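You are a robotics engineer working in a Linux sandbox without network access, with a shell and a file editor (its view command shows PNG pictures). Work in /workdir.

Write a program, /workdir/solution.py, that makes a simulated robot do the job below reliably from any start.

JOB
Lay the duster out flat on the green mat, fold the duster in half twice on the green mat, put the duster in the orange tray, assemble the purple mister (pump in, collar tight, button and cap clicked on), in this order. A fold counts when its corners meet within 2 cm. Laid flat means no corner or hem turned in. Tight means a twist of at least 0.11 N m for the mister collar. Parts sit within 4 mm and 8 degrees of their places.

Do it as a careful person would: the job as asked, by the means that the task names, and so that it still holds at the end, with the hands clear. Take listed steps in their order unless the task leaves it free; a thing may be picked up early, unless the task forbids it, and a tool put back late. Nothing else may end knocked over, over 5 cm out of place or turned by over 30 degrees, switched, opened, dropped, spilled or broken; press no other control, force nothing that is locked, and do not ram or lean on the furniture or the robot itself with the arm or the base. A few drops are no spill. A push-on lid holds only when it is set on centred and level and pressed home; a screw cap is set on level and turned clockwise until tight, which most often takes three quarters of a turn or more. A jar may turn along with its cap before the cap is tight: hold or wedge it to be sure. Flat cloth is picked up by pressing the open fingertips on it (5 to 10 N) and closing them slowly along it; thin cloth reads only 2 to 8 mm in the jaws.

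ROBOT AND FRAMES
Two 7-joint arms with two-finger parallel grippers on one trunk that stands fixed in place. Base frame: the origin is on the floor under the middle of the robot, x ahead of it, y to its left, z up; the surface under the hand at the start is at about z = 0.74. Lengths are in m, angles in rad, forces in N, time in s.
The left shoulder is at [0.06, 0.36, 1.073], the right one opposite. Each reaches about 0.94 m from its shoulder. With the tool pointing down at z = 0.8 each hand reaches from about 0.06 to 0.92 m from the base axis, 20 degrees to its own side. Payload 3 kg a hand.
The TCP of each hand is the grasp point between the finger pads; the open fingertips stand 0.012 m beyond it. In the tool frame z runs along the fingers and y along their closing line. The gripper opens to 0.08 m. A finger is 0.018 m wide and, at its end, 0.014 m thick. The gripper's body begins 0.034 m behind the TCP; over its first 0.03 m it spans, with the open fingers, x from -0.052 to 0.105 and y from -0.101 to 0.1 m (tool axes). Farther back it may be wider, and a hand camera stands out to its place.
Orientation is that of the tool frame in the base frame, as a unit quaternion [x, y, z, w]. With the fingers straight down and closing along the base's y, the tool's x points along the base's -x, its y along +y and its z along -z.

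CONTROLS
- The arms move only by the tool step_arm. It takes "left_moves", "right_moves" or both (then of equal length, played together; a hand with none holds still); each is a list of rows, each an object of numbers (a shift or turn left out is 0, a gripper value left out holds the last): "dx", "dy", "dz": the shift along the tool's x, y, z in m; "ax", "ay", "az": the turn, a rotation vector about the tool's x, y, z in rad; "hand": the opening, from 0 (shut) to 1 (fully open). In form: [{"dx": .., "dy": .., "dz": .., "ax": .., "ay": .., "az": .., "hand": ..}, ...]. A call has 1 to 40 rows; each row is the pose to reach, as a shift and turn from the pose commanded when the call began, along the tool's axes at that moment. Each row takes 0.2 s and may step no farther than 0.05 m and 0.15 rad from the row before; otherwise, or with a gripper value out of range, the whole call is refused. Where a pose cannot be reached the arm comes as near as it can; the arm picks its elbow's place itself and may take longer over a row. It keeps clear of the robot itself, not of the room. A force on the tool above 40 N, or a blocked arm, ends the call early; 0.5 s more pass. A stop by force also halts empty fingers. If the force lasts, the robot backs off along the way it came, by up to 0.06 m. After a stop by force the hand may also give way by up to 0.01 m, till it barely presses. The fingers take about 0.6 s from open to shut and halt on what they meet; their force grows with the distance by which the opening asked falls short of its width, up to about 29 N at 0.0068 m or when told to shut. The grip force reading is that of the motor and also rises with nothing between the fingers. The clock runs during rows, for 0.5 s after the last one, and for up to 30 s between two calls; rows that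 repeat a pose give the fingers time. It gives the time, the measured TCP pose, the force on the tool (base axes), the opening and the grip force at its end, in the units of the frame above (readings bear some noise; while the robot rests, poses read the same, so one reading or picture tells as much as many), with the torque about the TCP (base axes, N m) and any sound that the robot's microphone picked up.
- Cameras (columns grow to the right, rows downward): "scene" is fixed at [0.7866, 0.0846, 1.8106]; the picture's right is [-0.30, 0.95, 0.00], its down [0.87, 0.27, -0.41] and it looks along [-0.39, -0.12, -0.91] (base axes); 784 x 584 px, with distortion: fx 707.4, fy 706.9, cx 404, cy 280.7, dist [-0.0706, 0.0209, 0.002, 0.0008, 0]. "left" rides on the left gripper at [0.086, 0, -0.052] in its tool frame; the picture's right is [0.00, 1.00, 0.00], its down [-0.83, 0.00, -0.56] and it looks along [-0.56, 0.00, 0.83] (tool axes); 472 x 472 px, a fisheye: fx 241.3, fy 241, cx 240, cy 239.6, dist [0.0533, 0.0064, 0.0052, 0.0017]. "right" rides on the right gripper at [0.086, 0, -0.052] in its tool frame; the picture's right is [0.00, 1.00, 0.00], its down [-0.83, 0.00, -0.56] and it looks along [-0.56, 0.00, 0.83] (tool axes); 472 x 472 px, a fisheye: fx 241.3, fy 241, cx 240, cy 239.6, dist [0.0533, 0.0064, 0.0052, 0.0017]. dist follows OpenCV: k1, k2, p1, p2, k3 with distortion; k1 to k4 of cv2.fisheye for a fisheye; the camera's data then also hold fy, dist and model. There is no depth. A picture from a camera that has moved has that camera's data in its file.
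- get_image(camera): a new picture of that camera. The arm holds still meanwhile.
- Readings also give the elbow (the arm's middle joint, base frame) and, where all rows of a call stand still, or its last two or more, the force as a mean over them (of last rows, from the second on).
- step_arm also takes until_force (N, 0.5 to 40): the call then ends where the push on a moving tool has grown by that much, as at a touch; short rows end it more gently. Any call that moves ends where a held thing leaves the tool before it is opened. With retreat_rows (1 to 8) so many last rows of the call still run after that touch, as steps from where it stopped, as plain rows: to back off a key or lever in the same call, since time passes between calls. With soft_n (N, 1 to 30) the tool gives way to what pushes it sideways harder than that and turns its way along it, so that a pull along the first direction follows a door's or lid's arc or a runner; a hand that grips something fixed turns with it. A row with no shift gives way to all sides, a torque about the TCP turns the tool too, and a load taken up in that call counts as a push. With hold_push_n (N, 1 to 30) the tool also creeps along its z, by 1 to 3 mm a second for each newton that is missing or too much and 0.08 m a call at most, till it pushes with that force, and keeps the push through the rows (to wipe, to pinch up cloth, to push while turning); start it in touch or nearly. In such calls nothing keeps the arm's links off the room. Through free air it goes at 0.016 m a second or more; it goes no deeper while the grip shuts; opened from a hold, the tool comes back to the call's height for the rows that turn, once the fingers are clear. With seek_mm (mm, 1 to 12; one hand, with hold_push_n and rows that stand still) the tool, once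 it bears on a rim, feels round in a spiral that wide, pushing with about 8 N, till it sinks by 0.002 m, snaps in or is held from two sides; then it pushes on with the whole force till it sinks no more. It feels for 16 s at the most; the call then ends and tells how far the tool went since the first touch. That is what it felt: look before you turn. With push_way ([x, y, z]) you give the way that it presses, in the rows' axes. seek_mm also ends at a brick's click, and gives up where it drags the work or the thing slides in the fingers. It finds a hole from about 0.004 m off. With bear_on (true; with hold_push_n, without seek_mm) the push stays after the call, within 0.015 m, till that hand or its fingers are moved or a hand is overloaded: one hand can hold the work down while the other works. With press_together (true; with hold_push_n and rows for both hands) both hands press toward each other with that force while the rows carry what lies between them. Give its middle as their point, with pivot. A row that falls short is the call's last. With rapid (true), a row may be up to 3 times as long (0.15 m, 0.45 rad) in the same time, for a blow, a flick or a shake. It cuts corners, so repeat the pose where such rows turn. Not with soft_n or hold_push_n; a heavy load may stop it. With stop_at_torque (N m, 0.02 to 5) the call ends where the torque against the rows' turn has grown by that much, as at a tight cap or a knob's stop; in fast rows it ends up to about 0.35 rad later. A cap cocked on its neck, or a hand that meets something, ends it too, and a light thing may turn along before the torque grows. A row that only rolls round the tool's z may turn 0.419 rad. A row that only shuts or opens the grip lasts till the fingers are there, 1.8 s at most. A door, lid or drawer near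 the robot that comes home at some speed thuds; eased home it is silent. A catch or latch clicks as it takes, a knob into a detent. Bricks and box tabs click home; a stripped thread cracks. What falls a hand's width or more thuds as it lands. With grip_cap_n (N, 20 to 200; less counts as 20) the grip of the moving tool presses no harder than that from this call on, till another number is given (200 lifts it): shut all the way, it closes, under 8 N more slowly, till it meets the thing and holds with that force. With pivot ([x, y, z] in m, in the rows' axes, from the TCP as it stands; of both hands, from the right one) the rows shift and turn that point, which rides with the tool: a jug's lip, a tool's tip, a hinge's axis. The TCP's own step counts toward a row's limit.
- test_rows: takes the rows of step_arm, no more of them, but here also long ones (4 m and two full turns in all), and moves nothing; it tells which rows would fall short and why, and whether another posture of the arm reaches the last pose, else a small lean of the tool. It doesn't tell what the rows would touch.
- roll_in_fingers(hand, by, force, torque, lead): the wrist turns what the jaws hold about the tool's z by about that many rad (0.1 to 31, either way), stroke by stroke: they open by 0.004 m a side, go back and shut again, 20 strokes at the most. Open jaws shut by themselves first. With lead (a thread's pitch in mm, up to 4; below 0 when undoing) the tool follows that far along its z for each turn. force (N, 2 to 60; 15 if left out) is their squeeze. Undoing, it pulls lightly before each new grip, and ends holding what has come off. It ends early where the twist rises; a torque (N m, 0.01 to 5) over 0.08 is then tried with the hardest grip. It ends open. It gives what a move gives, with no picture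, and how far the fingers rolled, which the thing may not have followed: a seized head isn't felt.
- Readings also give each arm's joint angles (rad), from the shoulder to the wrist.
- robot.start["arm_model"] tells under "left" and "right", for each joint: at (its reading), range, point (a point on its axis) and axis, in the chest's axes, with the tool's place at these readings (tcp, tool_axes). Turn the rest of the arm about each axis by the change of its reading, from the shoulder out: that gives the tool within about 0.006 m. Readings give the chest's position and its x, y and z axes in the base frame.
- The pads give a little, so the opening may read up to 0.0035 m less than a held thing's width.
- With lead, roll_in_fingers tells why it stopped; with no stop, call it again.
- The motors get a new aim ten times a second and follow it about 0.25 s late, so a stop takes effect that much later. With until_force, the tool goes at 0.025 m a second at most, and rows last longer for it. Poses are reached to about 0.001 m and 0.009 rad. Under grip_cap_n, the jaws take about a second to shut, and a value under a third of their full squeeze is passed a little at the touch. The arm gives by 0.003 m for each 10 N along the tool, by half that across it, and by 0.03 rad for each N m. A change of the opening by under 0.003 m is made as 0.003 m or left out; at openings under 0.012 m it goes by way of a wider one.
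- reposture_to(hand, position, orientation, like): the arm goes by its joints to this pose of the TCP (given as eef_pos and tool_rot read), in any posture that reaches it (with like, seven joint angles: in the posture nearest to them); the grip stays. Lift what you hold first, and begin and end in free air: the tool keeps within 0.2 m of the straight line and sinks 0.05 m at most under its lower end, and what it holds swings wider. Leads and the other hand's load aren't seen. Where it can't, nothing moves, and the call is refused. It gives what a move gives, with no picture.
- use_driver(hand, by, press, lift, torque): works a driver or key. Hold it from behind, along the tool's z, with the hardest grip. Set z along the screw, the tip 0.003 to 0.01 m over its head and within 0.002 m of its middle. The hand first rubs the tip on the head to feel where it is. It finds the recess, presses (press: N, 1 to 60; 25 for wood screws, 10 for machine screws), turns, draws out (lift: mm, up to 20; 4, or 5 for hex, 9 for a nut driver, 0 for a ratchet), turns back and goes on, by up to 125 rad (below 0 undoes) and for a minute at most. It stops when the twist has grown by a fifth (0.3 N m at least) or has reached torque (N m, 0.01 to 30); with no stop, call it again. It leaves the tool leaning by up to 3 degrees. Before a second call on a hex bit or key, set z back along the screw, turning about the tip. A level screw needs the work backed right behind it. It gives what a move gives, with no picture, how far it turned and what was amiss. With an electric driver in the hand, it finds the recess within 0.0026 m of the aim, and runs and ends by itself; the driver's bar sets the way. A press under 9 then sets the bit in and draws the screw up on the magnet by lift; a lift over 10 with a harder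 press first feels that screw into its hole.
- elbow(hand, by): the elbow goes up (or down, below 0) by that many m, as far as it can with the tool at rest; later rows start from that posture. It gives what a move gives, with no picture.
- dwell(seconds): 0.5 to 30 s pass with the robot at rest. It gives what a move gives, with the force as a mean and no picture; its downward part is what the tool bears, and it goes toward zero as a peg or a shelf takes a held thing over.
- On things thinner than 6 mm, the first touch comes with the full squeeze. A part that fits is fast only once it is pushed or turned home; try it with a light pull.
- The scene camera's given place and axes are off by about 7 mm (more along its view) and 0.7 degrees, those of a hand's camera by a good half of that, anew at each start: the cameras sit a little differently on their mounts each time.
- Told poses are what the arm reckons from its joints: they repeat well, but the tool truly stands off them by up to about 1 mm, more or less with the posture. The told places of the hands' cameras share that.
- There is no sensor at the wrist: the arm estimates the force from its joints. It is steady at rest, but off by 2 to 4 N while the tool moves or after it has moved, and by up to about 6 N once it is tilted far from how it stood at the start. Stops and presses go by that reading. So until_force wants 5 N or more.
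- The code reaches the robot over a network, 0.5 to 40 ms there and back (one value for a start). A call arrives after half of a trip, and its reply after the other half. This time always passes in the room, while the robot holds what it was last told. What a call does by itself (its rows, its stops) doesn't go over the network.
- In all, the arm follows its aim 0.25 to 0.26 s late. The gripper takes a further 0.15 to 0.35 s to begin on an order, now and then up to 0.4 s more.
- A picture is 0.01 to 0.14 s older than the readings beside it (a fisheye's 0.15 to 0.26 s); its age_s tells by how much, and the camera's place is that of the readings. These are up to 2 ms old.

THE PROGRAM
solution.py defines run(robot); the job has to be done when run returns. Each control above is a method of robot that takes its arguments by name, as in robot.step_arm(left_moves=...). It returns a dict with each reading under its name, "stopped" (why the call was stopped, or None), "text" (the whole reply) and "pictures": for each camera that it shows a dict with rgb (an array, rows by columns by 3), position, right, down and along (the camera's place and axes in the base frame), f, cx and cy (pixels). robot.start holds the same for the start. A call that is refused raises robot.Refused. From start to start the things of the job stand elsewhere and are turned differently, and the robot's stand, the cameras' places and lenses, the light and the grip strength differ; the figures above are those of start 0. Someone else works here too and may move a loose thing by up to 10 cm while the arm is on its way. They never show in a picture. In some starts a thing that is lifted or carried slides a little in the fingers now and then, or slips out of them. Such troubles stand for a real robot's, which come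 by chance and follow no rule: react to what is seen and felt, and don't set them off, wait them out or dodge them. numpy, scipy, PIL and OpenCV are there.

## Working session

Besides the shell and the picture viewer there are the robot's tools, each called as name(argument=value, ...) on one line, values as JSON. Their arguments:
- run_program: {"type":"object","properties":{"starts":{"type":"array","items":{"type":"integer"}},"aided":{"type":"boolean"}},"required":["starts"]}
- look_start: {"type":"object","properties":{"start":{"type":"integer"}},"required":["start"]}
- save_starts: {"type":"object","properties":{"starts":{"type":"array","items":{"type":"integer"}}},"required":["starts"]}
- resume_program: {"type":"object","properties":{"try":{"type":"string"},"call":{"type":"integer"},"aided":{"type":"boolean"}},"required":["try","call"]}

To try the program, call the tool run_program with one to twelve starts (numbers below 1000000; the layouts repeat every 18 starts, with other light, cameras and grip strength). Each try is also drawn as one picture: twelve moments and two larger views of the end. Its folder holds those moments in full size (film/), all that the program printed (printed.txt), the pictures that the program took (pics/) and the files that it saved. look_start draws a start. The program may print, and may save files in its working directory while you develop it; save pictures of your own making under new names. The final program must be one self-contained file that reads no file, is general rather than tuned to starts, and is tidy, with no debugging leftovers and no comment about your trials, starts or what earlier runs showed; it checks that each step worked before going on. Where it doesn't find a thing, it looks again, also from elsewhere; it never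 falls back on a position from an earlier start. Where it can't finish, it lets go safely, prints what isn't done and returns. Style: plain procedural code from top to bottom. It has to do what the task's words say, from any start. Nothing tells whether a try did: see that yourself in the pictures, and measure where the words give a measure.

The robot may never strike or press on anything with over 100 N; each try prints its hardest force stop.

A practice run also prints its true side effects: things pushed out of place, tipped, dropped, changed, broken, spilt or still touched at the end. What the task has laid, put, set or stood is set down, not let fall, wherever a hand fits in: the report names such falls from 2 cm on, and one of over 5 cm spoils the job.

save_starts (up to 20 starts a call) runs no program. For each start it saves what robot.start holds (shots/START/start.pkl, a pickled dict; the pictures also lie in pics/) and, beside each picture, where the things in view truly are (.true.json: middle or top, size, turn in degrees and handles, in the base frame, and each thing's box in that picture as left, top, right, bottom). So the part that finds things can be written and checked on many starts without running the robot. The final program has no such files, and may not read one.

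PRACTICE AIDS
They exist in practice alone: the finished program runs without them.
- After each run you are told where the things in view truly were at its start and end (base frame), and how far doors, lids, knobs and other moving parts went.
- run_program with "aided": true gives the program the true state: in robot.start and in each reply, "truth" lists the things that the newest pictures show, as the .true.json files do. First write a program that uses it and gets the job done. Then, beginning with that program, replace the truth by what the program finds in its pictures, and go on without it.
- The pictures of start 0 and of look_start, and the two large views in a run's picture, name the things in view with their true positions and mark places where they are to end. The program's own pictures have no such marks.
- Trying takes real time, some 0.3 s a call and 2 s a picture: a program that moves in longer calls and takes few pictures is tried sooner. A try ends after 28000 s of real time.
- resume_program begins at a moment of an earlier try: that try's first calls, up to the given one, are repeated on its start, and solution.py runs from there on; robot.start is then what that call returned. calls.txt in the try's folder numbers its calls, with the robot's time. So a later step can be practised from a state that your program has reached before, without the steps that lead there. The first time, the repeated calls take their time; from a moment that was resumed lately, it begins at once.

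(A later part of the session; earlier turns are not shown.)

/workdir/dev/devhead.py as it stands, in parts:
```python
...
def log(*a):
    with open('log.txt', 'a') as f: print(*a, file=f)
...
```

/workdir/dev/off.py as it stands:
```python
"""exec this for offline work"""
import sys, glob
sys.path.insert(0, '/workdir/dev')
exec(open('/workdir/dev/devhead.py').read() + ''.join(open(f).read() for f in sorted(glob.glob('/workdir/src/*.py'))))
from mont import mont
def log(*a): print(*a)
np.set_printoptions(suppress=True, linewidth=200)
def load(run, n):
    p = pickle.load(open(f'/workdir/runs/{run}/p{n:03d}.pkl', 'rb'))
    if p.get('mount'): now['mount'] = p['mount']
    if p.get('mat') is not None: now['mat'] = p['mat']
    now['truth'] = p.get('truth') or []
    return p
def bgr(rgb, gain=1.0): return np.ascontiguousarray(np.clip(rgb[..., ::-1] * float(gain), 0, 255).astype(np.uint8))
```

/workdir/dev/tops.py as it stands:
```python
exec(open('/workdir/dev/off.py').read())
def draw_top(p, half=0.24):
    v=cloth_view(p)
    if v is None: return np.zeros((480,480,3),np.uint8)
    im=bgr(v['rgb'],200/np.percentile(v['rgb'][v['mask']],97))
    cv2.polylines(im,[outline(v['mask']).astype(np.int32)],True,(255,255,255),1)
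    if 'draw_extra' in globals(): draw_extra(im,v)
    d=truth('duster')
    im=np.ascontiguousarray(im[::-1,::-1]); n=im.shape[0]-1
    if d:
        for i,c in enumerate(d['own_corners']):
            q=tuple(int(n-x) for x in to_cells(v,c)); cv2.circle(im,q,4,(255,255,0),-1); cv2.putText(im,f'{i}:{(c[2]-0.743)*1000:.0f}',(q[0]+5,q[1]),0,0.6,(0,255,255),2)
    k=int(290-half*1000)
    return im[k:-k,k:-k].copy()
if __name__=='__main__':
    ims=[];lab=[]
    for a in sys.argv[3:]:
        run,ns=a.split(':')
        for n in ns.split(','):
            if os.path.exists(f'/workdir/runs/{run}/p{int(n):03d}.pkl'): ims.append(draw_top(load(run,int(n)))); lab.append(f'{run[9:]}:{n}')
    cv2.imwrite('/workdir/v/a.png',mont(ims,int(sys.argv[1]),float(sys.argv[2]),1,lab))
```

run_program(starts=[0,1,2,3,4,5,7,9,10,13,14,17], aided=true)

```text
start 0: the program ran to its end; ended at 338 s after 217 calls; force stops 0; side effects: none; picture: runs/017_start0/film.png
truly, at the start (base frame, m): duster middle [0.553, 0.104, 0.759], its own corners [[0.503, 0.028, 0.744], [0.453, 0.104, 0.749], [0.626, 0.138, 0.744], [0.663, 0.053, 0.745]], 32% lying open; green mat top [0.525, 0.068, 0.743], turned 90.0 degrees; duster tray top [0.64, -0.265, 0.744], turned -94.0 degrees; mister pump middle [0.459, -0.335, 0.817], turned -90.0 degrees; mister collar middle [0.368, -0.254, 0.76], turned -96.0 degrees; spray button middle [0.353, -0.185, 0.756], turned -23.0 degrees; mister cap middle [0.404, -0.337, 0.762], turned -43.0 degrees; mister bottle middle [0.44, -0.188, 0.81], turned -90.0 degrees; turmeric pot middle [0.375, -0.425, 0.767], turned 90.0 degrees; salt pot middle [0.455, -0.425, 0.767], turned 90.0 degrees; mister board middle [0.425, -0.25, 0.786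], turned -90.0 degrees; coriander pot middle [0.535, -0.425, 0.767], turned 90.0 degrees; cardamom pot middle [0.375, -0.507, 0.767], turned 90.0 degrees; pepper pot middle [0.455, -0.507, 0.767], turned 90.0 degrees; chilli pot middle [0.535, -0.507, 0.767], turned 90.0 degrees; cumin pot middle [0.615, -0.425, 0.767], turned 90.0 degrees
truly, at the end (base frame, m): duster middle [0.567, 0.035, 0.762], its own corners [[0.566, 0.064, 0.747], [0.429, 0.064, 0.744], [0.658, 0.091, 0.748], [0.65, -0.014, 0.744]], 24% lying open; green mat top [0.525, 0.068, 0.743], turned 90.0 degrees; duster tray top [0.64, -0.265, 0.744], turned -94.0 degrees; mister pump middle [0.459, -0.335, 0.817], turned -90.0 degrees; mister collar middle [0.368, -0.254, 0.76], turned -96.0 degrees; spray button middle [0.353, -0.185, 0.756], turned -23.0 degrees; mister cap middle [0.404, -0.337, 0.762], turned -43.0 degrees; turmeric pot middle [0.375, -0.425, 0.767], turned 90.0 degrees; mister bottle middle [0.44, -0.188, 0.81], turned -90.0 degrees; salt pot middle [0.455, -0.425, 0.767], turned 90.0 degrees; mister board middle [0.425, -0.25, 0.786], turned -90.0 degrees; coriander pot middle [0.535, -0.425, 0.767], turned 90.0 degrees; cardamom pot middle [0.375, -0.507, 0.767], turned 90.0 degrees; pepper pot middle [0.455, -0.507, 0.767], turned 90.0 degrees; chilli pot middle [0.535, -0.507, 0.767], turned 90.0 degrees; cumin pot middle [0.615, -0.425, 0.767], turned 90.0 degrees
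truly, parts that move: brown carton back bottom flap turns from 90 (shut) to 0 (open) degrees: 0 at the start, 0 to 0 on the way, 0 at the end; brown carton right bottom flap turns from 90 (shut) to 0 (open) degrees: -0 at the start, -0 to -0 on the way, -0 at the end; brown carton back wall turns from 90 (shut) to 0 (open) degrees: 178 at the start, 178 to 178 on the way, 178 at the end; brown carton right wall turns from 90 (shut) to 0 (open) degrees: 2 at the start, 2 to 2 on the way, 2 at the end; brown carton back top flap turns from 90 (shut) to 0 (open) degrees: 0 at the start, 0 to 0 on the way, 0 at the end; brown carton right top flap turns from 90 (shut) to 0 (open) degrees: -0 at the start, -0 to -0 on the way, -0 at the end; brown carton front bottom flap turns from 90 (shut) to 0 (open) degrees: 0 at the start, 0 to 0 on the way, 0 at the end

start 1: the program ran to its end; ended at 291 s after 192 calls; force stops 2, the hardest at 40 N; side effects: none; picture: runs/017_start1/film.png
truly, at the start (base frame, m): duster middle [0.534, 0.03, 0.761], its own corners [[0.498, -0.021, 0.744], [0.454, 0.031, 0.756], [0.617, 0.066, 0.744], [0.613, 0.004, 0.744]], 23% lying open; green mat top [0.525, 0.068, 0.743], turned 90.0 degrees; duster tray top [0.663, -0.26, 0.744], turned -87.0 degrees; mister pump middle [0.459, -0.335, 0.817], turned -90.0 degrees; mister collar middle [0.392, -0.265, 0.76], turned -23.0 degrees; spray button middle [0.339, -0.205, 0.748], turned -176.0 degrees; mister cap middle [0.324, -0.273, 0.754], turned 90.0 degrees; mister bottle middle [0.44, -0.188, 0.81], turned -90.0 degrees; salt pot middle [0.455, -0.425, 0.767], turned 90.0 degrees; coriander pot middle [0.535, -0.425, 0.767], turned 90.0 degrees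; mister board middle [0.425, -0.25, 0.786], turned -90.0 degrees; turmeric pot middle [0.375, -0.425, 0.767], turned 90.0 degrees; cumin pot middle [0.615, -0.425, 0.767], turned 90.0 degrees; pepper pot middle [0.455, -0.507, 0.767], turned 90.0 degrees; chilli pot middle [0.535, -0.507, 0.767], turned 90.0 degrees; cardamom pot middle [0.375, -0.507, 0.767], turned 90.0 degrees
truly, at the end (base frame, m): duster middle [0.516, 0.1, 0.76], its own corners [[0.467, 0.054, 0.757], [0.526, 0.024, 0.751], [0.623, 0.162, 0.744], [0.592, 0.067, 0.744]], 26% lying open; green mat top [0.525, 0.068, 0.743], turned 90.0 degrees; duster tray top [0.663, -0.26, 0.744], turned -87.0 degrees; mister pump middle [0.459, -0.335, 0.817], turned -90.0 degrees; mister collar middle [0.392, -0.265, 0.76], turned -23.0 degrees; spray button middle [0.339, -0.205, 0.748], turned -176.0 degrees; mister cap middle [0.324, -0.273, 0.754], turned 90.0 degrees; turmeric pot middle [0.375, -0.425, 0.767], turned 90.0 degrees; mister bottle middle [0.44, -0.188, 0.81], turned -90.0 degrees; salt pot middle [0.455, -0.425, 0.767], turned 90.0 degrees; mister board middle [0.425, -0.25, 0.786], turned -90.0 degrees; coriander pot middle [0.535, -0.425, 0.767], turned 90.0 degrees; cardamom pot middle [0.375, -0.507, 0.767], turned 90.0 degrees; pepper pot middle [0.455, -0.507, 0.767], turned 90.0 degrees; chilli pot middle [0.535, -0.507, 0.767], turned 90.0 degrees; cumin pot middle [0.615, -0.425, 0.767], turned 90.0 degrees
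truly, parts that move: brown carton back bottom flap turns from 90 (shut) to 0 (open) degrees: 0 at the start, 0 to 0 on the way, 0 at the end; brown carton right bottom flap turns from 90 (shut) to 0 (open) degrees: -0 at the start, -0 to -0 on the way, -0 at the end; brown carton back wall turns from 90 (shut) to 0 (open) degrees: 178 at the start, 178 to 178 on the way, 178 at the end; brown carton right wall turns from 90 (shut) to 0 (open) degrees: 2 at the start, 2 to 2 on the way, 2 at the end; brown carton back top flap turns from 90 (shut) to 0 (open) degrees: 0 at the start, 0 to 0 on the way, 0 at the end; brown carton right top flap turns from 90 (shut) to 0 (open) degrees: -0 at the start, -0 to -0 on the way, -0 at the end; brown carton front bottom flap turns from 90 (shut) to 0 (open) degrees: 0 at the start, 0 to 0 on the way, 0 at the end

start 2: the program ran to its end; ended at 337 s after 214 calls; force stops 0; side effects: none; picture: runs/017_start2/film.png
truly, at the start (base frame, m): duster middle [0.567, 0.147, 0.767], its own corners [[0.52, 0.11, 0.744], [0.502, 0.176, 0.754], [0.664, 0.186, 0.744], [0.619, 0.108, 0.744]], 21% lying open; green mat top [0.575, 0.118, 0.743], turned 90.0 degrees; duster tray top [0.727, -0.222, 0.744], turned -92.0 degrees; mister pump middle [0.509, -0.285, 0.817], turned -90.0 degrees; mister collar middle [0.417, -0.316, 0.757], turned -159.0 degrees; spray button middle [0.37, -0.204, 0.748], turned 92.0 degrees; mister cap middle [0.373, -0.128, 0.754], turned 116.0 degrees; salt pot middle [0.505, -0.375, 0.767], turned 90.0 degrees; turmeric pot middle [0.425, -0.375, 0.767], turned 90.0 degrees; coriander pot middle [0.585, -0.375, 0.767], turned 90.0 degrees; mister bottle middle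 [0.49, -0.138, 0.81], turned -90.0 degrees; blue tape gun middle [0.568, 0.384, 0.769], turned 0.0 degrees; pepper pot middle [0.505, -0.457, 0.767], turned 90.0 degrees; cardamom pot middle [0.425, -0.457, 0.767], turned 90.0 degrees; chilli pot middle [0.585, -0.457, 0.767], turned 90.0 degrees; mister board middle [0.475, -0.2, 0.786], turned -90.0 degrees
truly, at the end (base frame, m): duster middle [0.591, 0.114, 0.766], its own corners [[0.682, 0.08, 0.768], [0.531, 0.136, 0.744], [0.472, 0.155, 0.745], [0.665, 0.088, 0.777]], 20% lying open; green mat top [0.575, 0.118, 0.743], turned 90.0 degrees; duster tray top [0.727, -0.222, 0.744], turned -92.0 degrees; mister pump middle [0.509, -0.285, 0.817], turned -90.0 degrees; mister collar middle [0.417, -0.316, 0.757], turned -159.0 degrees; spray button middle [0.37, -0.204, 0.748], turned 92.0 degrees; mister cap middle [0.373, -0.128, 0.754], turned 116.0 degrees; turmeric pot middle [0.425, -0.375, 0.767], turned 90.0 degrees; mister bottle middle [0.49, -0.138, 0.81], turned -90.0 degrees; salt pot middle [0.505, -0.375, 0.767], turned 90.0 degrees; cardamom pot middle [0.425, -0.457, 0.767], turned 90.0 degrees; mister board middle [0.475, -0.2, 0.786], turned -90.0 degrees; pepper pot middle [0.505, -0.457, 0.767], turned 90.0 degrees; coriander pot middle [0.585, -0.375, 0.767], turned 90.0 degrees; chilli pot middle [0.585, -0.457, 0.767], turned 90.0 degrees; blue tape gun middle [0.568, 0.384, 0.769], turned 0.0 degrees
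truly, parts that move: brown carton back bottom flap turns from 90 (shut) to 0 (open) degrees: 0 at the start, 0 to 0 on the way, 0 at the end; brown carton right bottom flap turns from 90 (shut) to 0 (open) degrees: -0 at the start, -0 to -0 on the way, -0 at the end; brown carton back wall turns from 90 (shut) to 0 (open) degrees: 178 at the start, 178 to 178 on the way, 178 at the end; brown carton right wall turns from 90 (shut) to 0 (open) degrees: 2 at the start, 2 to 2 on the way, 2 at the end; brown carton front bottom flap turns from 90 (shut) to 0 (open) degrees: 0 at the start, 0 to 0 on the way, 0 at the end; brown carton left bottom flap turns from 90 (shut) to 0 (open) degrees: 0 at the start, 0 to 0 on the way, 0 at the end; brown carton back top flap turns from 90 (shut) to 0 (open) degrees: 0 at the start, 0 to 0 on the way, 0 at the end

start 3: the program ran to its end; ended at 281 s after 186 calls; force stops 2, the hardest at 40 N; side effects: none; picture: runs/017_start3/film.png
truly, at the start (base frame, m): duster middle [0.55, 0.068, 0.763], its own corners [[0.5, 0.029, 0.744], [0.46, 0.098, 0.768], [0.653, 0.126, 0.744], [0.625, 0.016, 0.745]], 29% lying open; green mat top [0.525, 0.118, 0.743], turned 90.0 degrees; duster tray top [0.664, -0.215, 0.744], turned -89.0 degrees; mister pump middle [0.459, -0.285, 0.817], turned -90.0 degrees; mister collar middle [0.439, -0.21, 0.76], turned 63.0 degrees; spray button middle [0.328, -0.19, 0.748], turned 148.0 degrees; mister cap middle [0.324, -0.269, 0.755], turned 111.0 degrees; coriander pot middle [0.535, -0.375, 0.767], turned 90.0 degrees; cumin pot middle [0.615, -0.375, 0.767], turned 90.0 degrees; spice spoon middle [0.686, -0.38, 0.779], turned -90.0 degrees; salt pot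 middle [0.455, -0.375, 0.767], turned 90.0 degrees; chilli pot middle [0.535, -0.457, 0.767], turned 90.0 degrees; spice spoon middle [0.686, -0.45, 0.779], turned -90.0 degrees; pepper pot middle [0.455, -0.457, 0.767], turned 90.0 degrees; blue tape gun middle [0.518, 0.384, 0.769], turned 0.0 degrees; mister bottle middle [0.44, -0.138, 0.81], turned -90.0 degrees
truly, at the end (base frame, m): duster middle [0.532, 0.167, 0.761], its own corners [[0.586, 0.233, 0.744], [0.61, 0.123, 0.744], [0.47, 0.092, 0.744], [0.563, 0.095, 0.748]], 23% lying open; green mat top [0.525, 0.118, 0.743], turned 90.0 degrees; duster tray top [0.664, -0.215, 0.744], turned -89.0 degrees; mister pump middle [0.459, -0.285, 0.817], turned -90.0 degrees; mister collar middle [0.439, -0.21, 0.76], turned 63.0 degrees; spray button middle [0.328, -0.19, 0.748], turned 148.0 degrees; mister cap middle [0.324, -0.269, 0.755], turned 111.0 degrees; turmeric pot middle [0.375, -0.375, 0.767], turned 90.0 degrees; mister bottle middle [0.44, -0.138, 0.81], turned -90.0 degrees; salt pot middle [0.455, -0.375, 0.767], turned 90.0 degrees; mister board middle [0.425, -0.2, 0.786], turned -90.0 degrees; coriander pot middle [0.535, -0.375, 0.767], turned 90.0 degrees; cardamom pot middle [0.375, -0.457, 0.767], turned 90.0 degrees; pepper pot middle [0.455, -0.457, 0.767], turned 90.0 degrees; chilli pot middle [0.535, -0.457, 0.767], turned 90.0 degrees; cumin pot middle [0.615, -0.375, 0.767], turned 90.0 degrees
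truly, parts that move: brown carton back bottom flap turns from 90 (shut) to 0 (open) degrees: 0 at the start, 0 to 0 on the way, 0 at the end; brown carton right bottom flap turns from 90 (shut) to 0 (open) degrees: -0 at the start, -0 to -0 on the way, -0 at the end; brown carton back wall turns from 90 (shut) to 0 (open) degrees: 178 at the start, 178 to 178 on the way, 178 at the end; brown carton right wall turns from 90 (shut) to 0 (open) degrees: 2 at the start, 2 to 2 on the way, 2 at the end; brown carton back top flap turns from 90 (shut) to 0 (open) degrees: 0 at the start, 0 to 0 on the way, 0 at the end; brown carton front bottom flap turns from 90 (shut) to 0 (open) degrees: 0 at the start, 0 to 0 on the way, 0 at the end; brown carton left bottom flap turns from 90 (shut) to 0 (open) degrees: 0 at the start, 0 to 0 on the way, 0 at the end

start 4: the program ran to its end; ended at 323 s after 205 calls; force stops 4, the hardest at 40 N; side effects: none; picture: runs/017_start4/film.png
truly, at the start (base frame, m): duster middle [0.556, 0.173, 0.759], its own corners [[0.519, 0.115, 0.744], [0.468, 0.176, 0.766], [0.619, 0.248, 0.744], [0.623, 0.082, 0.744]], 27% lying open; green mat top [0.525, 0.168, 0.743], turned 90.0 degrees; duster tray top [0.637, -0.164, 0.744], turned -96.0 degrees; mister pump middle [0.459, -0.235, 0.817], turned -90.0 degrees; mister collar middle [0.393, -0.263, 0.758], turned -137.0 degrees; spray button middle [0.385, -0.188, 0.756], turned -134.0 degrees; mister cap middle [0.359, -0.114, 0.762], turned -37.0 degrees; coriander pot middle [0.535, -0.325, 0.767], turned 90.0 degrees; cumin pot middle [0.615, -0.325, 0.767], turned 90.0 degrees; spice spoon middle [0.686, -0.33, 0.779], turned -90.0 degrees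; salt pot middle [0.455, -0.325, 0.767], turned 90.0 degrees; chilli pot middle [0.535, -0.407, 0.767], turned 90.0 degrees; spice spoon middle [0.686, -0.4, 0.779], turned -90.0 degrees; pepper pot middle [0.455, -0.407, 0.767], turned 90.0 degrees; turmeric pot middle [0.375, -0.325, 0.767], turned 90.0 degrees; spoon rest middle [0.685, -0.365, 0.753], turned -90.0 degrees
truly, at the end (base frame, m): duster middle [0.527, 0.208, 0.759], its own corners [[0.417, 0.14, 0.745], [0.592, 0.189, 0.762], [0.542, 0.226, 0.744], [0.638, 0.183, 0.745]], 25% lying open; green mat top [0.525, 0.168, 0.743], turned 90.0 degrees; duster tray top [0.637, -0.164, 0.744], turned -96.0 degrees; mister pump middle [0.459, -0.235, 0.817], turned -90.0 degrees; mister collar middle [0.393, -0.263, 0.758], turned -137.0 degrees; spray button middle [0.385, -0.188, 0.756], turned -134.0 degrees; mister cap middle [0.359, -0.114, 0.762], turned -37.0 degrees; turmeric pot middle [0.375, -0.325, 0.767], turned 90.0 degrees; mister bottle middle [0.44, -0.088, 0.81], turned -90.0 degrees; salt pot middle [0.455, -0.325, 0.767], turned 90.0 degrees; mister board middle [0.425, -0.15, 0.786], turned -90.0 degrees; coriander pot middle [0.535, -0.325, 0.767], turned 90.0 degrees; cardamom pot middle [0.375, -0.407, 0.767], turned 90.0 degrees; pepper pot middle [0.455, -0.407, 0.767], turned 90.0 degrees; chilli pot middle [0.535, -0.407, 0.767], turned 90.0 degrees; cumin pot middle [0.615, -0.325, 0.767], turned 90.0 degrees
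truly, parts that move: brown carton back bottom flap turns from 90 (shut) to 0 (open) degrees: 0 at the start, 0 to 0 on the way, 0 at the end; brown carton right bottom flap turns from 90 (shut) to 0 (open) degrees: -0 at the start, -0 to -0 on the way, -0 at the end; brown carton back wall turns from 90 (shut) to 0 (open) degrees: 178 at the start, 178 to 178 on the way, 178 at the end; brown carton right wall turns from 90 (shut) to 0 (open) degrees: 2 at the start, 2 to 2 on the way, 2 at the end; brown carton back top flap turns from 90 (shut) to 0 (open) degrees: 0 at the start, 0 to 0 on the way, 0 at the end; brown carton right top flap turns from 90 (shut) to 0 (open) degrees: -0 at the start, -0 to -0 on the way, -0 at the end; brown carton front bottom flap turns from 90 (shut) to 0 (open) degrees: 0 at the start, 0 to 0 on the way, 0 at the end

start 5: the program ran to its end; ended at 278 s after 184 calls; force stops 2, the hardest at 40 N; side effects: none; picture: runs/017_start5/film.png
truly, at the start (base frame, m): duster middle [0.615, 0.101, 0.766], its own corners [[0.557, 0.052, 0.744], [0.547, 0.131, 0.763], [0.7, 0.117, 0.744], [0.647, 0.073, 0.745]], 20% lying open; green mat top [0.575, 0.168, 0.743], turned 90.0 degrees; duster tray top [0.732, -0.153, 0.744], turned -79.0 degrees; mister pump middle [0.509, -0.235, 0.817], turned -90.0 degrees; mister collar middle [0.44, -0.191, 0.76], turned -100.0 degrees; spray button middle [0.373, -0.264, 0.748], turned -21.0 degrees; mister cap middle [0.406, -0.108, 0.762], turned -100.0 degrees; salt pot middle [0.505, -0.325, 0.767], turned 90.0 degrees; coriander pot middle [0.585, -0.325, 0.767], turned 90.0 degrees; turmeric pot middle [0.425, -0.325, 0.767], turned 90.0 degrees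; pepper pot middle [0.505, -0.407, 0.767], turned 90.0 degrees; mister bottle middle [0.49, -0.088, 0.81], turned -90.0 degrees; chilli pot middle [0.585, -0.407, 0.767], turned 90.0 degrees; cardamom pot middle [0.425, -0.407, 0.767], turned 90.0 degrees; cumin pot middle [0.665, -0.325, 0.767], turned 90.0 degrees; mister board middle [0.475, -0.15, 0.786], turned -90.0 degrees
truly, at the end (base frame, m): duster middle [0.56, 0.247, 0.753], its own corners [[0.569, 0.395, 0.771], [0.689, 0.255, 0.744], [0.608, 0.109, 0.744], [0.482, 0.265, 0.744]], 49% lying open; green mat top [0.575, 0.168, 0.743], turned 90.0 degrees; duster tray top [0.732, -0.153, 0.744], turned -79.0 degrees; mister pump middle [0.509, -0.235, 0.817], turned -90.0 degrees; mister collar middle [0.44, -0.191, 0.76], turned -100.0 degrees; spray button middle [0.373, -0.264, 0.748], turned -21.0 degrees; mister cap middle [0.406, -0.108, 0.762], turned -100.0 degrees; turmeric pot middle [0.425, -0.325, 0.767], turned 90.0 degrees; mister bottle middle [0.49, -0.088, 0.81], turned -90.0 degrees; salt pot middle [0.505, -0.325, 0.767], turned 90.0 degrees; cardamom pot middle [0.425, -0.407, 0.767], turned 90.0 degrees; mister board middle [0.475, -0.15, 0.786], turned -90.0 degrees; pepper pot middle [0.505, -0.407, 0.767], turned 90.0 degrees; coriander pot middle [0.585, -0.325, 0.767], turned 90.0 degrees; chilli pot middle [0.585, -0.407, 0.767], turned 90.0 degrees; blue tape gun middle [0.569, 0.433, 0.769], turned 0.0 degrees
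truly, parts that move: brown carton back bottom flap turns from 90 (shut) to 0 (open) degrees: 0 at the start, 0 to 0 on the way, 0 at the end; brown carton right bottom flap turns from 90 (shut) to 0 (open) degrees: -0 at the start, -0 to -0 on the way, -0 at the end; brown carton back wall turns from 90 (shut) to 0 (open) degrees: 178 at the start, 178 to 178 on the way, 178 at the end; brown carton right wall turns from 90 (shut) to 0 (open) degrees: 2 at the start, 2 to 2 on the way, 2 at the end; brown carton front bottom flap turns from 90 (shut) to 0 (open) degrees: 0 at the start, 0 to 0 on the way, 0 at the end; brown carton left bottom flap turns from 90 (shut) to 0 (open) degrees: 0 at the start, 0 to 0 on the way, 0 at the end; brown carton back top flap turns from 90 (shut) to 0 (open) degrees: 0 at the start, 0 to 0 on the way, 0 at the end

start 7: the program ran to its end; ended at 237 s after 171 calls; force stops 1, the hardest at 40 N; side effects: none; picture: runs/017_start7/film.png
truly, at the start (base frame, m): duster middle [0.544, 0.169, 0.76], its own corners [[0.49, 0.158, 0.746], [0.475, 0.221, 0.771], [0.642, 0.183, 0.744], [0.598, 0.096, 0.745]], 26% lying open; green mat top [0.525, 0.218, 0.743], turned 90.0 degrees; duster tray top [0.679, -0.107, 0.744], turned -81.0 degrees; mister pump middle [0.459, -0.185, 0.817], turned -90.0 degrees; mister collar middle [0.441, -0.114, 0.76], turned -69.0 degrees; spray button middle [0.326, -0.041, 0.748], turned -82.0 degrees; mister cap middle [0.494, -0.114, 0.762], turned -152.0 degrees; spice spoon middle [0.686, -0.28, 0.779], turned -90.0 degrees; orange tray middle [0.679, -0.107, 0.757], turned -81.0 degrees; cumin pot middle [0.615, -0.275, 0.767], turned 90.0 degrees; spice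 spoon middle [0.686, -0.35, 0.779], turned -90.0 degrees; coriander pot middle [0.535, -0.275, 0.767], turned 90.0 degrees; spoon rest middle [0.685, -0.315, 0.753], turned -90.0 degrees; mister bottle middle [0.44, -0.038, 0.81], turned -90.0 degrees; chilli pot middle [0.535, -0.357, 0.767], turned 90.0 degrees; salt pot middle [0.455, -0.275, 0.767], turned 90.0 degrees
truly, at the end (base frame, m): duster middle [0.518, 0.307, 0.752], its own corners [[0.555, 0.158, 0.744], [0.416, 0.304, 0.754], [0.466, 0.442, 0.752], [0.641, 0.309, 0.744]], 62% lying open; green mat top [0.525, 0.218, 0.743], turned 90.0 degrees; duster tray top [0.679, -0.107, 0.744], turned -81.0 degrees; mister pump middle [0.459, -0.185, 0.817], turned -90.0 degrees; mister collar middle [0.441, -0.114, 0.76], turned -69.0 degrees; spray button middle [0.326, -0.041, 0.748], turned -82.0 degrees; mister cap middle [0.494, -0.114, 0.762], turned -152.0 degrees; turmeric pot middle [0.375, -0.275, 0.767], turned 90.0 degrees; mister bottle middle [0.44, -0.038, 0.81], turned -90.0 degrees; salt pot middle [0.455, -0.275, 0.767], turned 90.0 degrees; mister board middle [0.425, -0.1, 0.786], turned -90.0 degrees; coriander pot middle [0.535, -0.275, 0.767], turned 90.0 degrees; cardamom pot middle [0.375, -0.357, 0.767], turned 90.0 degrees; pepper pot middle [0.455, -0.357, 0.767], turned 90.0 degrees; chilli pot middle [0.535, -0.357, 0.767], turned 90.0 degrees; cumin pot middle [0.615, -0.275, 0.767], turned 90.0 degrees
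truly, parts that move: brown carton back bottom flap turns from 90 (shut) to 0 (open) degrees: 0 at the start, 0 to 0 on the way, 0 at the end; brown carton right bottom flap turns from 90 (shut) to 0 (open) degrees: -0 at the start, -0 to -0 on the way, -0 at the end; brown carton back wall turns from 90 (shut) to 0 (open) degrees: 178 at the start, 178 to 178 on the way, 178 at the end; brown carton right wall turns from 90 (shut) to 0 (open) degrees: 2 at the start, 2 to 2 on the way, 2 at the end; brown carton back top flap turns from 90 (shut) to 0 (open) degrees: 0 at the start, 0 to 0 on the way, 0 at the end; brown carton front bottom flap turns from 90 (shut) to 0 (open) degrees: 0 at the start, 0 to 0 on the way, 0 at the end; brown carton left bottom flap turns from 90 (shut) to 0 (open) degrees: 0 at the start, 0 to 0 on the way, 0 at the end

start 9: the program ran to its end; ended at 340 s after 217 calls; force stops 0; side effects: none; picture: runs/017_start9/film.png
truly, at the start (base frame, m): duster middle [0.632, 0.084, 0.76], its own corners [[0.596, 0.028, 0.744], [0.551, 0.072, 0.774], [0.686, 0.109, 0.744], [0.741, 0.04, 0.744]], 24% lying open; green mat top [0.625, 0.118, 0.743], turned 90.0 degrees; duster tray top [0.766, -0.209, 0.744], turned -81.0 degrees; mister pump middle [0.559, -0.285, 0.817], turned -90.0 degrees; mister collar middle [0.422, -0.099, 0.752], turned 136.0 degrees; spray button middle [0.459, -0.221, 0.756], turned 178.0 degrees; mister cap middle [0.508, -0.305, 0.762], turned -110.0 degrees; salt pot middle [0.555, -0.375, 0.767], turned 90.0 degrees; turmeric pot middle [0.475, -0.375, 0.767], turned 90.0 degrees; coriander pot middle [0.635, -0.375, 0.767], turned 90.0 degrees; pepper pot middle [0.555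, -0.457, 0.767], turned 90.0 degrees; cardamom pot middle [0.475, -0.457, 0.767], turned 90.0 degrees; mister bottle middle [0.54, -0.138, 0.81], turned -90.0 degrees; chilli pot middle [0.635, -0.457, 0.767], turned 90.0 degrees; mister board middle [0.525, -0.2, 0.786], turned -90.0 degrees; cumin pot middle [0.715, -0.375, 0.767], turned 90.0 degrees
truly, at the end (base frame, m): duster middle [0.651, 0.108, 0.762], its own corners [[0.723, 0.166, 0.744], [0.706, 0.109, 0.746], [0.532, 0.153, 0.744], [0.607, 0.093, 0.746]], 24% lying open; green mat top [0.625, 0.118, 0.743], turned 90.0 degrees; duster tray top [0.766, -0.209, 0.744], turned -81.0 degrees; mister pump middle [0.559, -0.285, 0.817], turned -90.0 degrees; mister collar middle [0.422, -0.099, 0.752], turned 136.0 degrees; spray button middle [0.459, -0.221, 0.756], turned 178.0 degrees; mister cap middle [0.508, -0.305, 0.762], turned -110.0 degrees; turmeric pot middle [0.475, -0.375, 0.767], turned 90.0 degrees; mister bottle middle [0.54, -0.138, 0.81], turned -90.0 degrees; salt pot middle [0.555, -0.375, 0.767], turned 90.0 degrees; cardamom pot middle [0.475, -0.457, 0.767], turned 90.0 degrees; mister board middle [0.525, -0.2, 0.786], turned -90.0 degrees; pepper pot middle [0.555, -0.457, 0.767], turned 90.0 degrees; blue tape gun middle [0.618, 0.384, 0.769], turned 0.0 degrees; coriander pot middle [0.635, -0.375, 0.767], turned 90.0 degrees; chilli pot middle [0.635, -0.457, 0.767], turned 90.0 degrees
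truly, parts that move: brown carton back bottom flap turns from 90 (shut) to 0 (open) degrees: 0 at the start, 0 to 0 on the way, 0 at the end; brown carton right bottom flap turns from 90 (shut) to 0 (open) degrees: -0 at the start, -0 to -0 on the way, -0 at the end; brown carton back wall turns from 90 (shut) to 0 (open) degrees: 178 at the start, 178 to 178 on the way, 178 at the end; brown carton right wall turns from 90 (shut) to 0 (open) degrees: 2 at the start, 2 to 2 on the way, 2 at the end; brown carton front bottom flap turns from 90 (shut) to 0 (open) degrees: 0 at the start, 0 to 0 on the way, 0 at the end; brown carton left bottom flap turns from 90 (shut) to 0 (open) degrees: 0 at the start, 0 to 0 on the way, 0 at the end; brown carton back top flap turns from 90 (shut) to 0 (open) degrees: 0 at the start, 0 to 0 on the way, 0 at the end; brown carton right top flap turns from 90 (shut) to 0 (open) degrees: -0 at the start, -0 to -0 on the way, -0 at the end

start 10: the program ran to its end; ended at 317 s after 207 calls; force stops 0; side effects: none; picture: runs/017_start10/film.png
truly, at the start (base frame, m): duster middle [0.635, 0.169, 0.762], its own corners [[0.618, 0.105, 0.744], [0.552, 0.165, 0.764], [0.706, 0.226, 0.744], [0.696, 0.092, 0.744]], 24% lying open; green mat top [0.625, 0.168, 0.743], turned 90.0 degrees; duster tray top [0.742, -0.175, 0.744], turned -91.0 degrees; mister pump middle [0.559, -0.235, 0.817], turned -90.0 degrees; mister collar middle [0.459, -0.232, 0.76], turned 168.0 degrees; spray button middle [0.49, -0.187, 0.756], turned 165.0 degrees; mister cap middle [0.458, -0.07, 0.762], turned -25.0 degrees; coriander pot middle [0.635, -0.325, 0.767], turned 90.0 degrees; salt pot middle [0.555,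 -0.325, 0.767], turned 90.0 degrees; chilli pot middle [0.635, -0.407, 0.767], turned 90.0 degrees; pepper pot middle [0.555, -0.407, 0.767], turned 90.0 degrees; cumin pot middle [0.715, -0.325, 0.767], turned 90.0 degrees; turmeric pot middle [0.475, -0.325, 0.767], turned 90.0 degrees; cardamom pot middle [0.475, -0.407, 0.767], turned 90.0 degrees; spice spoon middle [0.786, -0.33, 0.779], turned -90.0 degrees; spice spoon middle [0.786, -0.4, 0.779], turned -90.0 degrees
truly, at the end (base frame, m): duster middle [0.63, 0.249, 0.757], its own corners [[0.555, 0.397, 0.741], [0.725, 0.242, 0.745], [0.666, 0.12, 0.755], [0.55, 0.278, 0.744]], 41% lying open; green mat top [0.625, 0.168, 0.743], turned 90.0 degrees; duster tray top [0.742, -0.175, 0.744], turned -91.0 degrees; mister pump middle [0.559, -0.235, 0.817], turned -90.0 degrees; mister collar middle [0.459, -0.232, 0.76], turned 168.0 degrees; spray button middle [0.49, -0.187, 0.756], turned 165.0 degrees; mister cap middle [0.458, -0.07, 0.762], turned -25.0 degrees; turmeric pot middle [0.475, -0.325, 0.767], turned 90.0 degrees; mister bottle middle [0.54, -0.088, 0.81], turned -90.0 degrees; salt pot middle [0.555, -0.325, 0.767], turned 90.0 degrees; cardamom pot middle [0.475, -0.407, 0.767], turned 90.0 degrees; mister board middle [0.525, -0.15, 0.786], turned -90.0 degrees; pepper pot middle [0.555, -0.407, 0.767], turned 90.0 degrees; blue tape gun middle [0.618, 0.434, 0.769], turned 0.0 degrees; coriander pot middle [0.635, -0.325, 0.767], turned 90.0 degrees; chilli pot middle [0.635, -0.407, 0.767], turned 90.0 degrees
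truly, parts that move: brown carton back bottom flap turns from 90 (shut) to 0 (open) degrees: 0 at the start, 0 to 0 on the way, 0 at the end; brown carton right bottom flap turns from 90 (shut) to 0 (open) degrees: -0 at the start, -0 to -0 on the way, -0 at the end; brown carton back wall turns from 90 (shut) to 0 (open) degrees: 178 at the start, 178 to 178 on the way, 178 at the end; brown carton right wall turns from 90 (shut) to 0 (open) degrees: 2 at the start, 2 to 2 on the way, 2 at the end; brown carton front bottom flap turns from 90 (shut) to 0 (open) degrees: 0 at the start, 0 to 0 on the way, 0 at the end; brown carton left bottom flap turns from 90 (shut) to 0 (open) degrees: 0 at the start, 0 to 0 on the way, 0 at the end; brown carton back top flap turns from 90 (shut) to 0 (open) degrees: 0 at the start, 0 to 0 on the way, 0 at the end

start 13: the program ran to its end; ended at 314 s after 207 calls; force stops 2, the hardest at 40 N; side effects: none; picture: runs/017_start13/film.png
truly, at the start (base frame, m): duster middle [0.596, 0.2, 0.763], its own corners [[0.551, 0.163, 0.744], [0.524, 0.226, 0.766], [0.673, 0.2, 0.744], [0.639, 0.179, 0.745]], 19% lying open; green mat top [0.575, 0.218, 0.743], turned 90.0 degrees; duster tray top [0.701, -0.115, 0.744], turned -99.0 degrees; mister pump middle [0.509, -0.185, 0.817], turned -90.0 degrees; mister collar middle [0.384, -0.057, 0.752], turned -127.0 degrees; spray button middle [0.562, -0.187, 0.748], turned 91.0 degrees; mister cap middle [0.363, -0.181, 0.754], turned 67.0 degrees; spice spoon middle [0.736, -0.28, 0.779], turned -90.0 degrees; cumin pot middle [0.665, -0.275, 0.767], turned 90.0 degrees; coriander pot middle [0.585, -0.275, 0.767], turned 90.0 degrees; spice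 spoon middle [0.736, -0.35, 0.779], turned -90.0 degrees; chilli pot middle [0.585, -0.357, 0.767], turned 90.0 degrees; orange tray middle [0.701, -0.115, 0.757], turned -99.0 degrees; spoon rest middle [0.735, -0.315, 0.753], turned -90.0 degrees; salt pot middle [0.505, -0.275, 0.767], turned 90.0 degrees; pepper pot middle [0.505, -0.357, 0.767], turned 90.0 degrees
truly, at the end (base frame, m): duster middle [0.565, 0.243, 0.76], its own corners [[0.424, 0.24, 0.745], [0.645, 0.222, 0.753], [0.599, 0.282, 0.745], [0.617, 0.188, 0.77]], 24% lying open; green mat top [0.575, 0.218, 0.743], turned 90.0 degrees; duster tray top [0.701, -0.115, 0.744], turned -99.0 degrees; mister pump middle [0.509, -0.185, 0.817], turned -90.0 degrees; mister collar middle [0.384, -0.057, 0.752], turned -127.0 degrees; spray button middle [0.562, -0.187, 0.748], turned 91.0 degrees; mister cap middle [0.363, -0.181, 0.754], turned 67.0 degrees; turmeric pot middle [0.425, -0.275, 0.767], turned 90.0 degrees; mister bottle middle [0.49, -0.038, 0.81], turned -90.0 degrees; salt pot middle [0.505, -0.275, 0.767], turned 90.0 degrees; cardamom pot middle [0.425, -0.357, 0.767], turned 90.0 degrees; mister board middle [0.475, -0.1, 0.786], turned -90.0 degrees; pepper pot middle [0.505, -0.357, 0.767], turned 90.0 degrees; coriander pot middle [0.585, -0.275, 0.767], turned 90.0 degrees; chilli pot middle [0.585, -0.357, 0.767], turned 90.0 degrees; blue tape gun middle [0.568, 0.484, 0.769], turned 0.0 degrees
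truly, parts that move: brown carton back bottom flap turns from 90 (shut) to 0 (open) degrees: 0 at the start, 0 to 0 on the way, 0 at the end; brown carton right bottom flap turns from 90 (shut) to 0 (open) degrees: -0 at the start, -0 to -0 on the way, -0 at the end; brown carton back wall turns from 90 (shut) to 0 (open) degrees: 178 at the start, 178 to 178 on the way, 178 at the end; brown carton right wall turns from 90 (shut) to 0 (open) degrees: 2 at the start, 2 to 2 on the way, 2 at the end; brown carton front bottom flap turns from 90 (shut) to 0 (open) degrees: 0 at the start, 0 to 0 on the way, 0 at the end; brown carton back top flap turns from 90 (shut) to 0 (open) degrees: 0 at the start, 0 to 0 on the way, 0 at the end; brown carton left bottom flap turns from 90 (shut) to 0 (open) degrees: 0 at the start, 0 to 0 on the way, 0 at the end

start 14: the program ran to its end; ended at 349 s after 229 calls; force stops 0; side effects: none; picture: runs/017_start14/film.png
truly, at the start (base frame, m): duster middle [0.725, 0.136, 0.764], its own corners [[0.666, 0.111, 0.747], [0.678, 0.19, 0.758], [0.837, 0.152, 0.744], [0.772, 0.101, 0.745]], 22% lying open; green mat top [0.675, 0.118, 0.743], turned 90.0 degrees; duster tray top [0.789, -0.217, 0.744], turned -90.0 degrees; mister pump middle [0.609, -0.285, 0.817], turned -90.0 degrees; mister collar middle [0.458, -0.26, 0.752], turned -27.0 degrees; spray button middle [0.569, -0.3, 0.756], turned -96.0 degrees; mister cap middle [0.53, -0.181, 0.762], turned -118.0 degrees; turmeric pot middle [0.525, -0.375, 0.767], turned 90.0 degrees; mister bottle middle [0.59, -0.138, 0.81], turned -90.0 degrees; salt pot middle [0.605, -0.375, 0.767], turned 90.0 degrees; mister board middle [0.575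, -0.2, 0.786], turned -90.0 degrees; cardamom pot middle [0.525, -0.457, 0.767], turned 90.0 degrees; coriander pot middle [0.685, -0.375, 0.767], turned 90.0 degrees; pepper pot middle [0.605, -0.457, 0.767], turned 90.0 degrees; blue tape gun middle [0.669, 0.383, 0.769], turned 0.0 degrees; chilli pot middle [0.685, -0.457, 0.767], turned 90.0 degrees
truly, at the end (base frame, m): duster middle [0.694, 0.088, 0.762], its own corners [[0.692, 0.159, 0.744], [0.58, 0.127, 0.744], [0.719, 0.153, 0.744], [0.722, 0.027, 0.766]], 25% lying open; green mat top [0.675, 0.118, 0.743], turned 90.0 degrees; duster tray top [0.789, -0.217, 0.744], turned -90.0 degrees; mister pump middle [0.609, -0.285, 0.817], turned -90.0 degrees; mister collar middle [0.458, -0.26, 0.752], turned -27.0 degrees; spray button middle [0.569, -0.3, 0.756], turned -96.0 degrees; mister cap middle [0.53, -0.181, 0.762], turned -118.0 degrees; turmeric pot middle [0.525, -0.375, 0.767], turned 90.0 degrees; cardamom pot middle [0.525, -0.457, 0.767], turned 90.0 degrees; mister bottle middle [0.59, -0.138, 0.81], turned -90.0 degrees; salt pot middle [0.605, -0.375, 0.767], turned 90.0 degrees; mister board middle [0.575, -0.2, 0.786], turned -90.0 degrees; blue tape gun middle [0.669, 0.383, 0.769], turned 0.0 degrees; pepper pot middle [0.605, -0.457, 0.767], turned 90.0 degrees; coriander pot middle [0.685, -0.375, 0.767], turned 90.0 degrees
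truly, parts that move: brown carton back bottom flap turns from 90 (shut) to 0 (open) degrees: 0 at the start, 0 to 0 on the way, 0 at the end; brown carton right bottom flap turns from 90 (shut) to 0 (open) degrees: -0 at the start, -0 to -0 on the way, -0 at the end; brown carton back wall turns from 90 (shut) to 0 (open) degrees: 178 at the start, 178 to 178 on the way, 178 at the end; brown carton right wall turns from 90 (shut) to 0 (open) degrees: 2 at the start, 2 to 2 on the way, 2 at the end; brown carton front bottom flap turns from 90 (shut) to 0 (open) degrees: 0 at the start, 0 to 0 on the way, 0 at the end; brown carton left bottom flap turns from 90 (shut) to 0 (open) degrees: 0 at the start, 0 to 0 on the way, 0 at the end; brown carton right top flap turns from 90 (shut) to 0 (open) degrees: -0 at the start, -0 to -0 on the way, -0 at the end; brown carton back top flap turns from 90 (shut) to 0 (open) degrees: 0 at the start, 0 to 0 on the way, 0 at the end

start 17: the program ran to its end; ended at 279 s after 181 calls; force stops 0; side effects: none; picture: runs/017_start17/film.png
truly, at the start (base frame, m): duster middle [0.712, 0.16, 0.763], its own corners [[0.653, 0.123, 0.744], [0.639, 0.204, 0.752], [0.807, 0.166, 0.744], [0.764, 0.104, 0.744]], 25% lying open; green mat top [0.675, 0.168, 0.743], turned 90.0 degrees; duster tray top [0.814, -0.162, 0.744], turned -84.0 degrees; mister pump middle [0.609, -0.235, 0.817], turned -90.0 degrees; mister collar middle [0.52, -0.088, 0.76], turned 137.0 degrees; spray button middle [0.464, -0.234, 0.748], turned 146.0 degrees; mister cap middle [0.551, -0.206, 0.762], turned -91.0 degrees; mister bottle middle [0.59, -0.088, 0.81], turned -90.0 degrees; salt pot middle [0.605, -0.325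, 0.767], turned 90.0 degrees; turmeric pot middle [0.525, -0.325, 0.767], turned 90.0 degrees; blue tape gun middle [0.668, 0.434, 0.769], turned 0.0 degrees; coriander pot middle [0.685, -0.325, 0.767], turned 90.0 degrees; mister board middle [0.575, -0.15, 0.786], turned -90.0 degrees; pepper pot middle [0.605, -0.407, 0.767], turned 90.0 degrees; cardamom pot middle [0.525, -0.407, 0.767], turned 90.0 degrees; chilli pot middle [0.685, -0.407, 0.767], turned 90.0 degrees
truly, at the end (base frame, m): duster middle [0.671, 0.255, 0.755], its own corners [[0.77, 0.213, 0.745], [0.635, 0.401, 0.774], [0.551, 0.28, 0.746], [0.739, 0.092, 0.745]], 43% lying open; green mat top [0.675, 0.168, 0.743], turned 90.0 degrees; duster tray top [0.814, -0.162, 0.744], turned -84.0 degrees; mister pump middle [0.609, -0.235, 0.817], turned -90.0 degrees; mister collar middle [0.52, -0.088, 0.76], turned 137.0 degrees; spray button middle [0.464, -0.234, 0.748], turned 146.0 degrees; mister cap middle [0.551, -0.206, 0.762], turned -91.0 degrees; turmeric pot middle [0.525, -0.325, 0.767], turned 90.0 degrees; cardamom pot middle [0.525, -0.407, 0.767], turned 90.0 degrees; mister bottle middle [0.59, -0.088, 0.81], turned -90.0 degrees; salt pot middle [0.605, -0.325, 0.767], turned 90.0 degrees; mister board middle [0.575, -0.15, 0.786], turned -90.0 degrees; blue tape gun middle [0.668, 0.434, 0.769], turned 0.0 degrees; pepper pot middle [0.605, -0.407, 0.767], turned 90.0 degrees; coriander pot middle [0.685, -0.325, 0.767], turned 90.0 degrees
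truly, parts that move: brown carton back bottom flap turns from 90 (shut) to 0 (open) degrees: 0 at the start, 0 to 0 on the way, 0 at the end; brown carton right bottom flap turns from 90 (shut) to 0 (open) degrees: -0 at the start, -0 to -0 on the way, -0 at the end; brown carton back wall turns from 90 (shut) to 0 (open) degrees: 178 at the start, 178 to 178 on the way, 178 at the end; brown carton right wall turns from 90 (shut) to 0 (open) degrees: 2 at the start, 2 to 2 on the way, 2 at the end; brown carton front bottom flap turns from 90 (shut) to 0 (open) degrees: 0 at the start, 0 to 0 on the way, 0 at the end; brown carton left bottom flap turns from 90 (shut) to 0 (open) degrees: 0 at the start, 0 to 0 on the way, 0 at the end; brown carton right top flap turns from 90 (shut) to 0 (open) degrees: -0 at the start, -0 to -0 on the way, -0 at the end; brown carton back top flap turns from 90 (shut) to 0 (open) degrees: 0 at the start, 0 to 0 on the way, 0 at the end
```

```bash
cd /workdir; cat > dev/sumc.py <<'E'
import re,subprocess,sys
run=sys.argv[1]; a=[]; n=int(sys.argv[2]); pat=sys.argv[3]
for k in sys.argv[4:]:
    t=open(f'/workdir/runs/{run}_start{k}/log.txt').read()
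    ns=re.findall(r'^(?:%s) (\d+)'%pat,t,re.M)[1:n+1]
    ns+=['9']*(n-len(ns))
    a.append(f'{run}_start{k}:'+','.join(ns))
    ev=[]
    for l in t.split('\n'):
        if l.startswith('PINCH'): ev.append('p'+l.split()[1].replace('0.00','')+':'+'/'.join(x[3:] for x in re.findall(r"', [\d.]+, (0\.\d+),",l)))
        elif l.startswith('LOOK'): ev.append('\n   L'+' '.join(l.split()[1:3])+' #'+l.split()[4]+' t'+l.split()[6].split('.')[0]+' a'+l.split()[7])
        elif l.startswith(('APEX','THIRD','TRAY')): ev.append(l[0]+l.split()[1])
        elif l.startswith(('LAID','READY')): ev.append(l[0].lower()+':'+'/'.join(x[3:] for x in re.findall(r' (0\.\d+)',l.split('{')[0])[:2])+('' if ' None ' in l[:12] else '!'))
        elif l.startswith('TAKEN'): ev.append('C'+l.split()[2][3:])
        elif l.startswith(('MISS','PAIR','REFUSED','NO POS')): ev.append(l[:26].split('[')[0].split('{')[0])
        elif 'stopped in' in l: ev.append('STOP')
    print(k,' '.join(ev))
subprocess.run(['python3','dev/tops.py',str(n),str(min(0.6,3.3/n))]+a)
E
r=$(ls runs | tail -1 | cut -c1-3); python3 dev/sumc.py $r 8 'APEX|THIRD|LOOK' 0 1 2 3 4 5
```

```text
0 
   L9 flat? #37 t37 a0.345 p2:028 C017 r:024/017 l:024/017 A14 p2:035 r:034/016 l:034/016 T15 MISS take_third_corner 
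   L16 flat? #93 t130 a0.292 p2:026 C019 r:026/019 l:026/019 A21 p2: p0.0:024 r:023/019 l:023/019 T22 REFUSED right  NO POSTURE right  MISS take_third_corner 
   L23 flat? #154 t235 a0.269 p2:031 C019 r:022/019 l:022/019 A28 p2: p0.0:023 r:023/019 l:023/019 T29 REFUSED right  NO POSTURE right  MISS take_third_corner 
   L30 flat? #215 t337 a0.256
1 
   L9 flat? #37 t35 a0.253 p2:033 C019 r:022/019 l:022/019 A14 p2: p0.0: p-2: p-3:019 STOP MISS take_second_corner 
   L15 flat? #94 t131 a0.238 p2: p0.0:015 p-2:067 C022 STOP r:/022 MISS take_second_corner 
   L20 flat? #135 t199 a0.24 p2:041 C019 r:041/019 l:041/019 A25 p2: p0.0: p-2:011 STOP STOP p-3: MISS take_second_corner 
   L26 flat? #192 t290 a0.269
2 
   L9 flat? #37 t36 a0.23 p2:032 C02 r:032/02 l:032/02 A14 p2: p0.0: p-2: p-3: MISS take_second_corner 
   L15 flat? #93 t139 a0.263 p2:031 C029 r:029/029 l:029/029 A20 p2:025 r:025/029 l:025/029 T21 REFUSED right  NO POSTURE right  MISS take_third_corner 
   L22 flat? #151 t237 a0.244 p2:027 C023 r:027/023 l:027/023 A27 p2: p0.0:025 r:025/023 l:025/023 T28 REFUSED right  NO POSTURE right  MISS take_third_corner 
   L29 flat? #212 t337 a0.216
3 
   L9 flat? #37 t36 a0.319 p2:048 C021 r:045/021 l:045/021 A14 p2: p0.0:014 p-2:029 r:021/019 l:021/019 T15 REFUSED right  NO POSTURE right  MISS take_third_corner 
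   L16 flat? #101 t140 a0.367 p2:038 C018 r:035/019 l:035/019 A21 p2: p0.0: STOP p-2: STOP p-3: MISS take_second_corner 
   L22 flat? #158 t237 a0.233 p2:006 p0.0:018 MISS take_lowest_corner 
   L26 flat? #185 t281 a0.232
4 
   L9 flat? #37 t38 a0.286 p2:026 C023 r:026/023 l:026/023 A14 p2: p0.0: p-2:031 STOP r:01/023! MISS take_third_corner 
   L15 flat? #91 t127 a0.229 p2:039 C018 r:039/018 l:039/018 A20 p2: p0.0: STOP p-2: STOP p-3: MISS take_second_corner 
   L21 flat? #148 t228 a0.242 p2:026 C021 r:026/021 l:026/021 A26 p2: p0.0:008 p-2: STOP STOP p-3: MISS take_second_corner 
   L27 flat? #205 t322 a0.271
5 
   L9 flat? #37 t38 a0.23 p2:036 C029 r:032/029 l:032/029 A14 p2:025 r:025/029 l:025/029 T15 REFUSED right  NO POSTURE right  MISS take_third_corner 
   L16 flat? #95 t129 a0.272 p2:017 p0.0:015 p-2:047 C019 r:021/019 l:021/019 A21 p2:025 r:025/019 l:025/019 T22 REFUSED right  NO POSTURE right  MISS take_third_corner 
   L23 flat? #156 t245 a0.507 p2: p0.0: STOP p-2:008 STOP p-3: MISS <lambda> 
   L24 flat? #182 t277 a0.511
```

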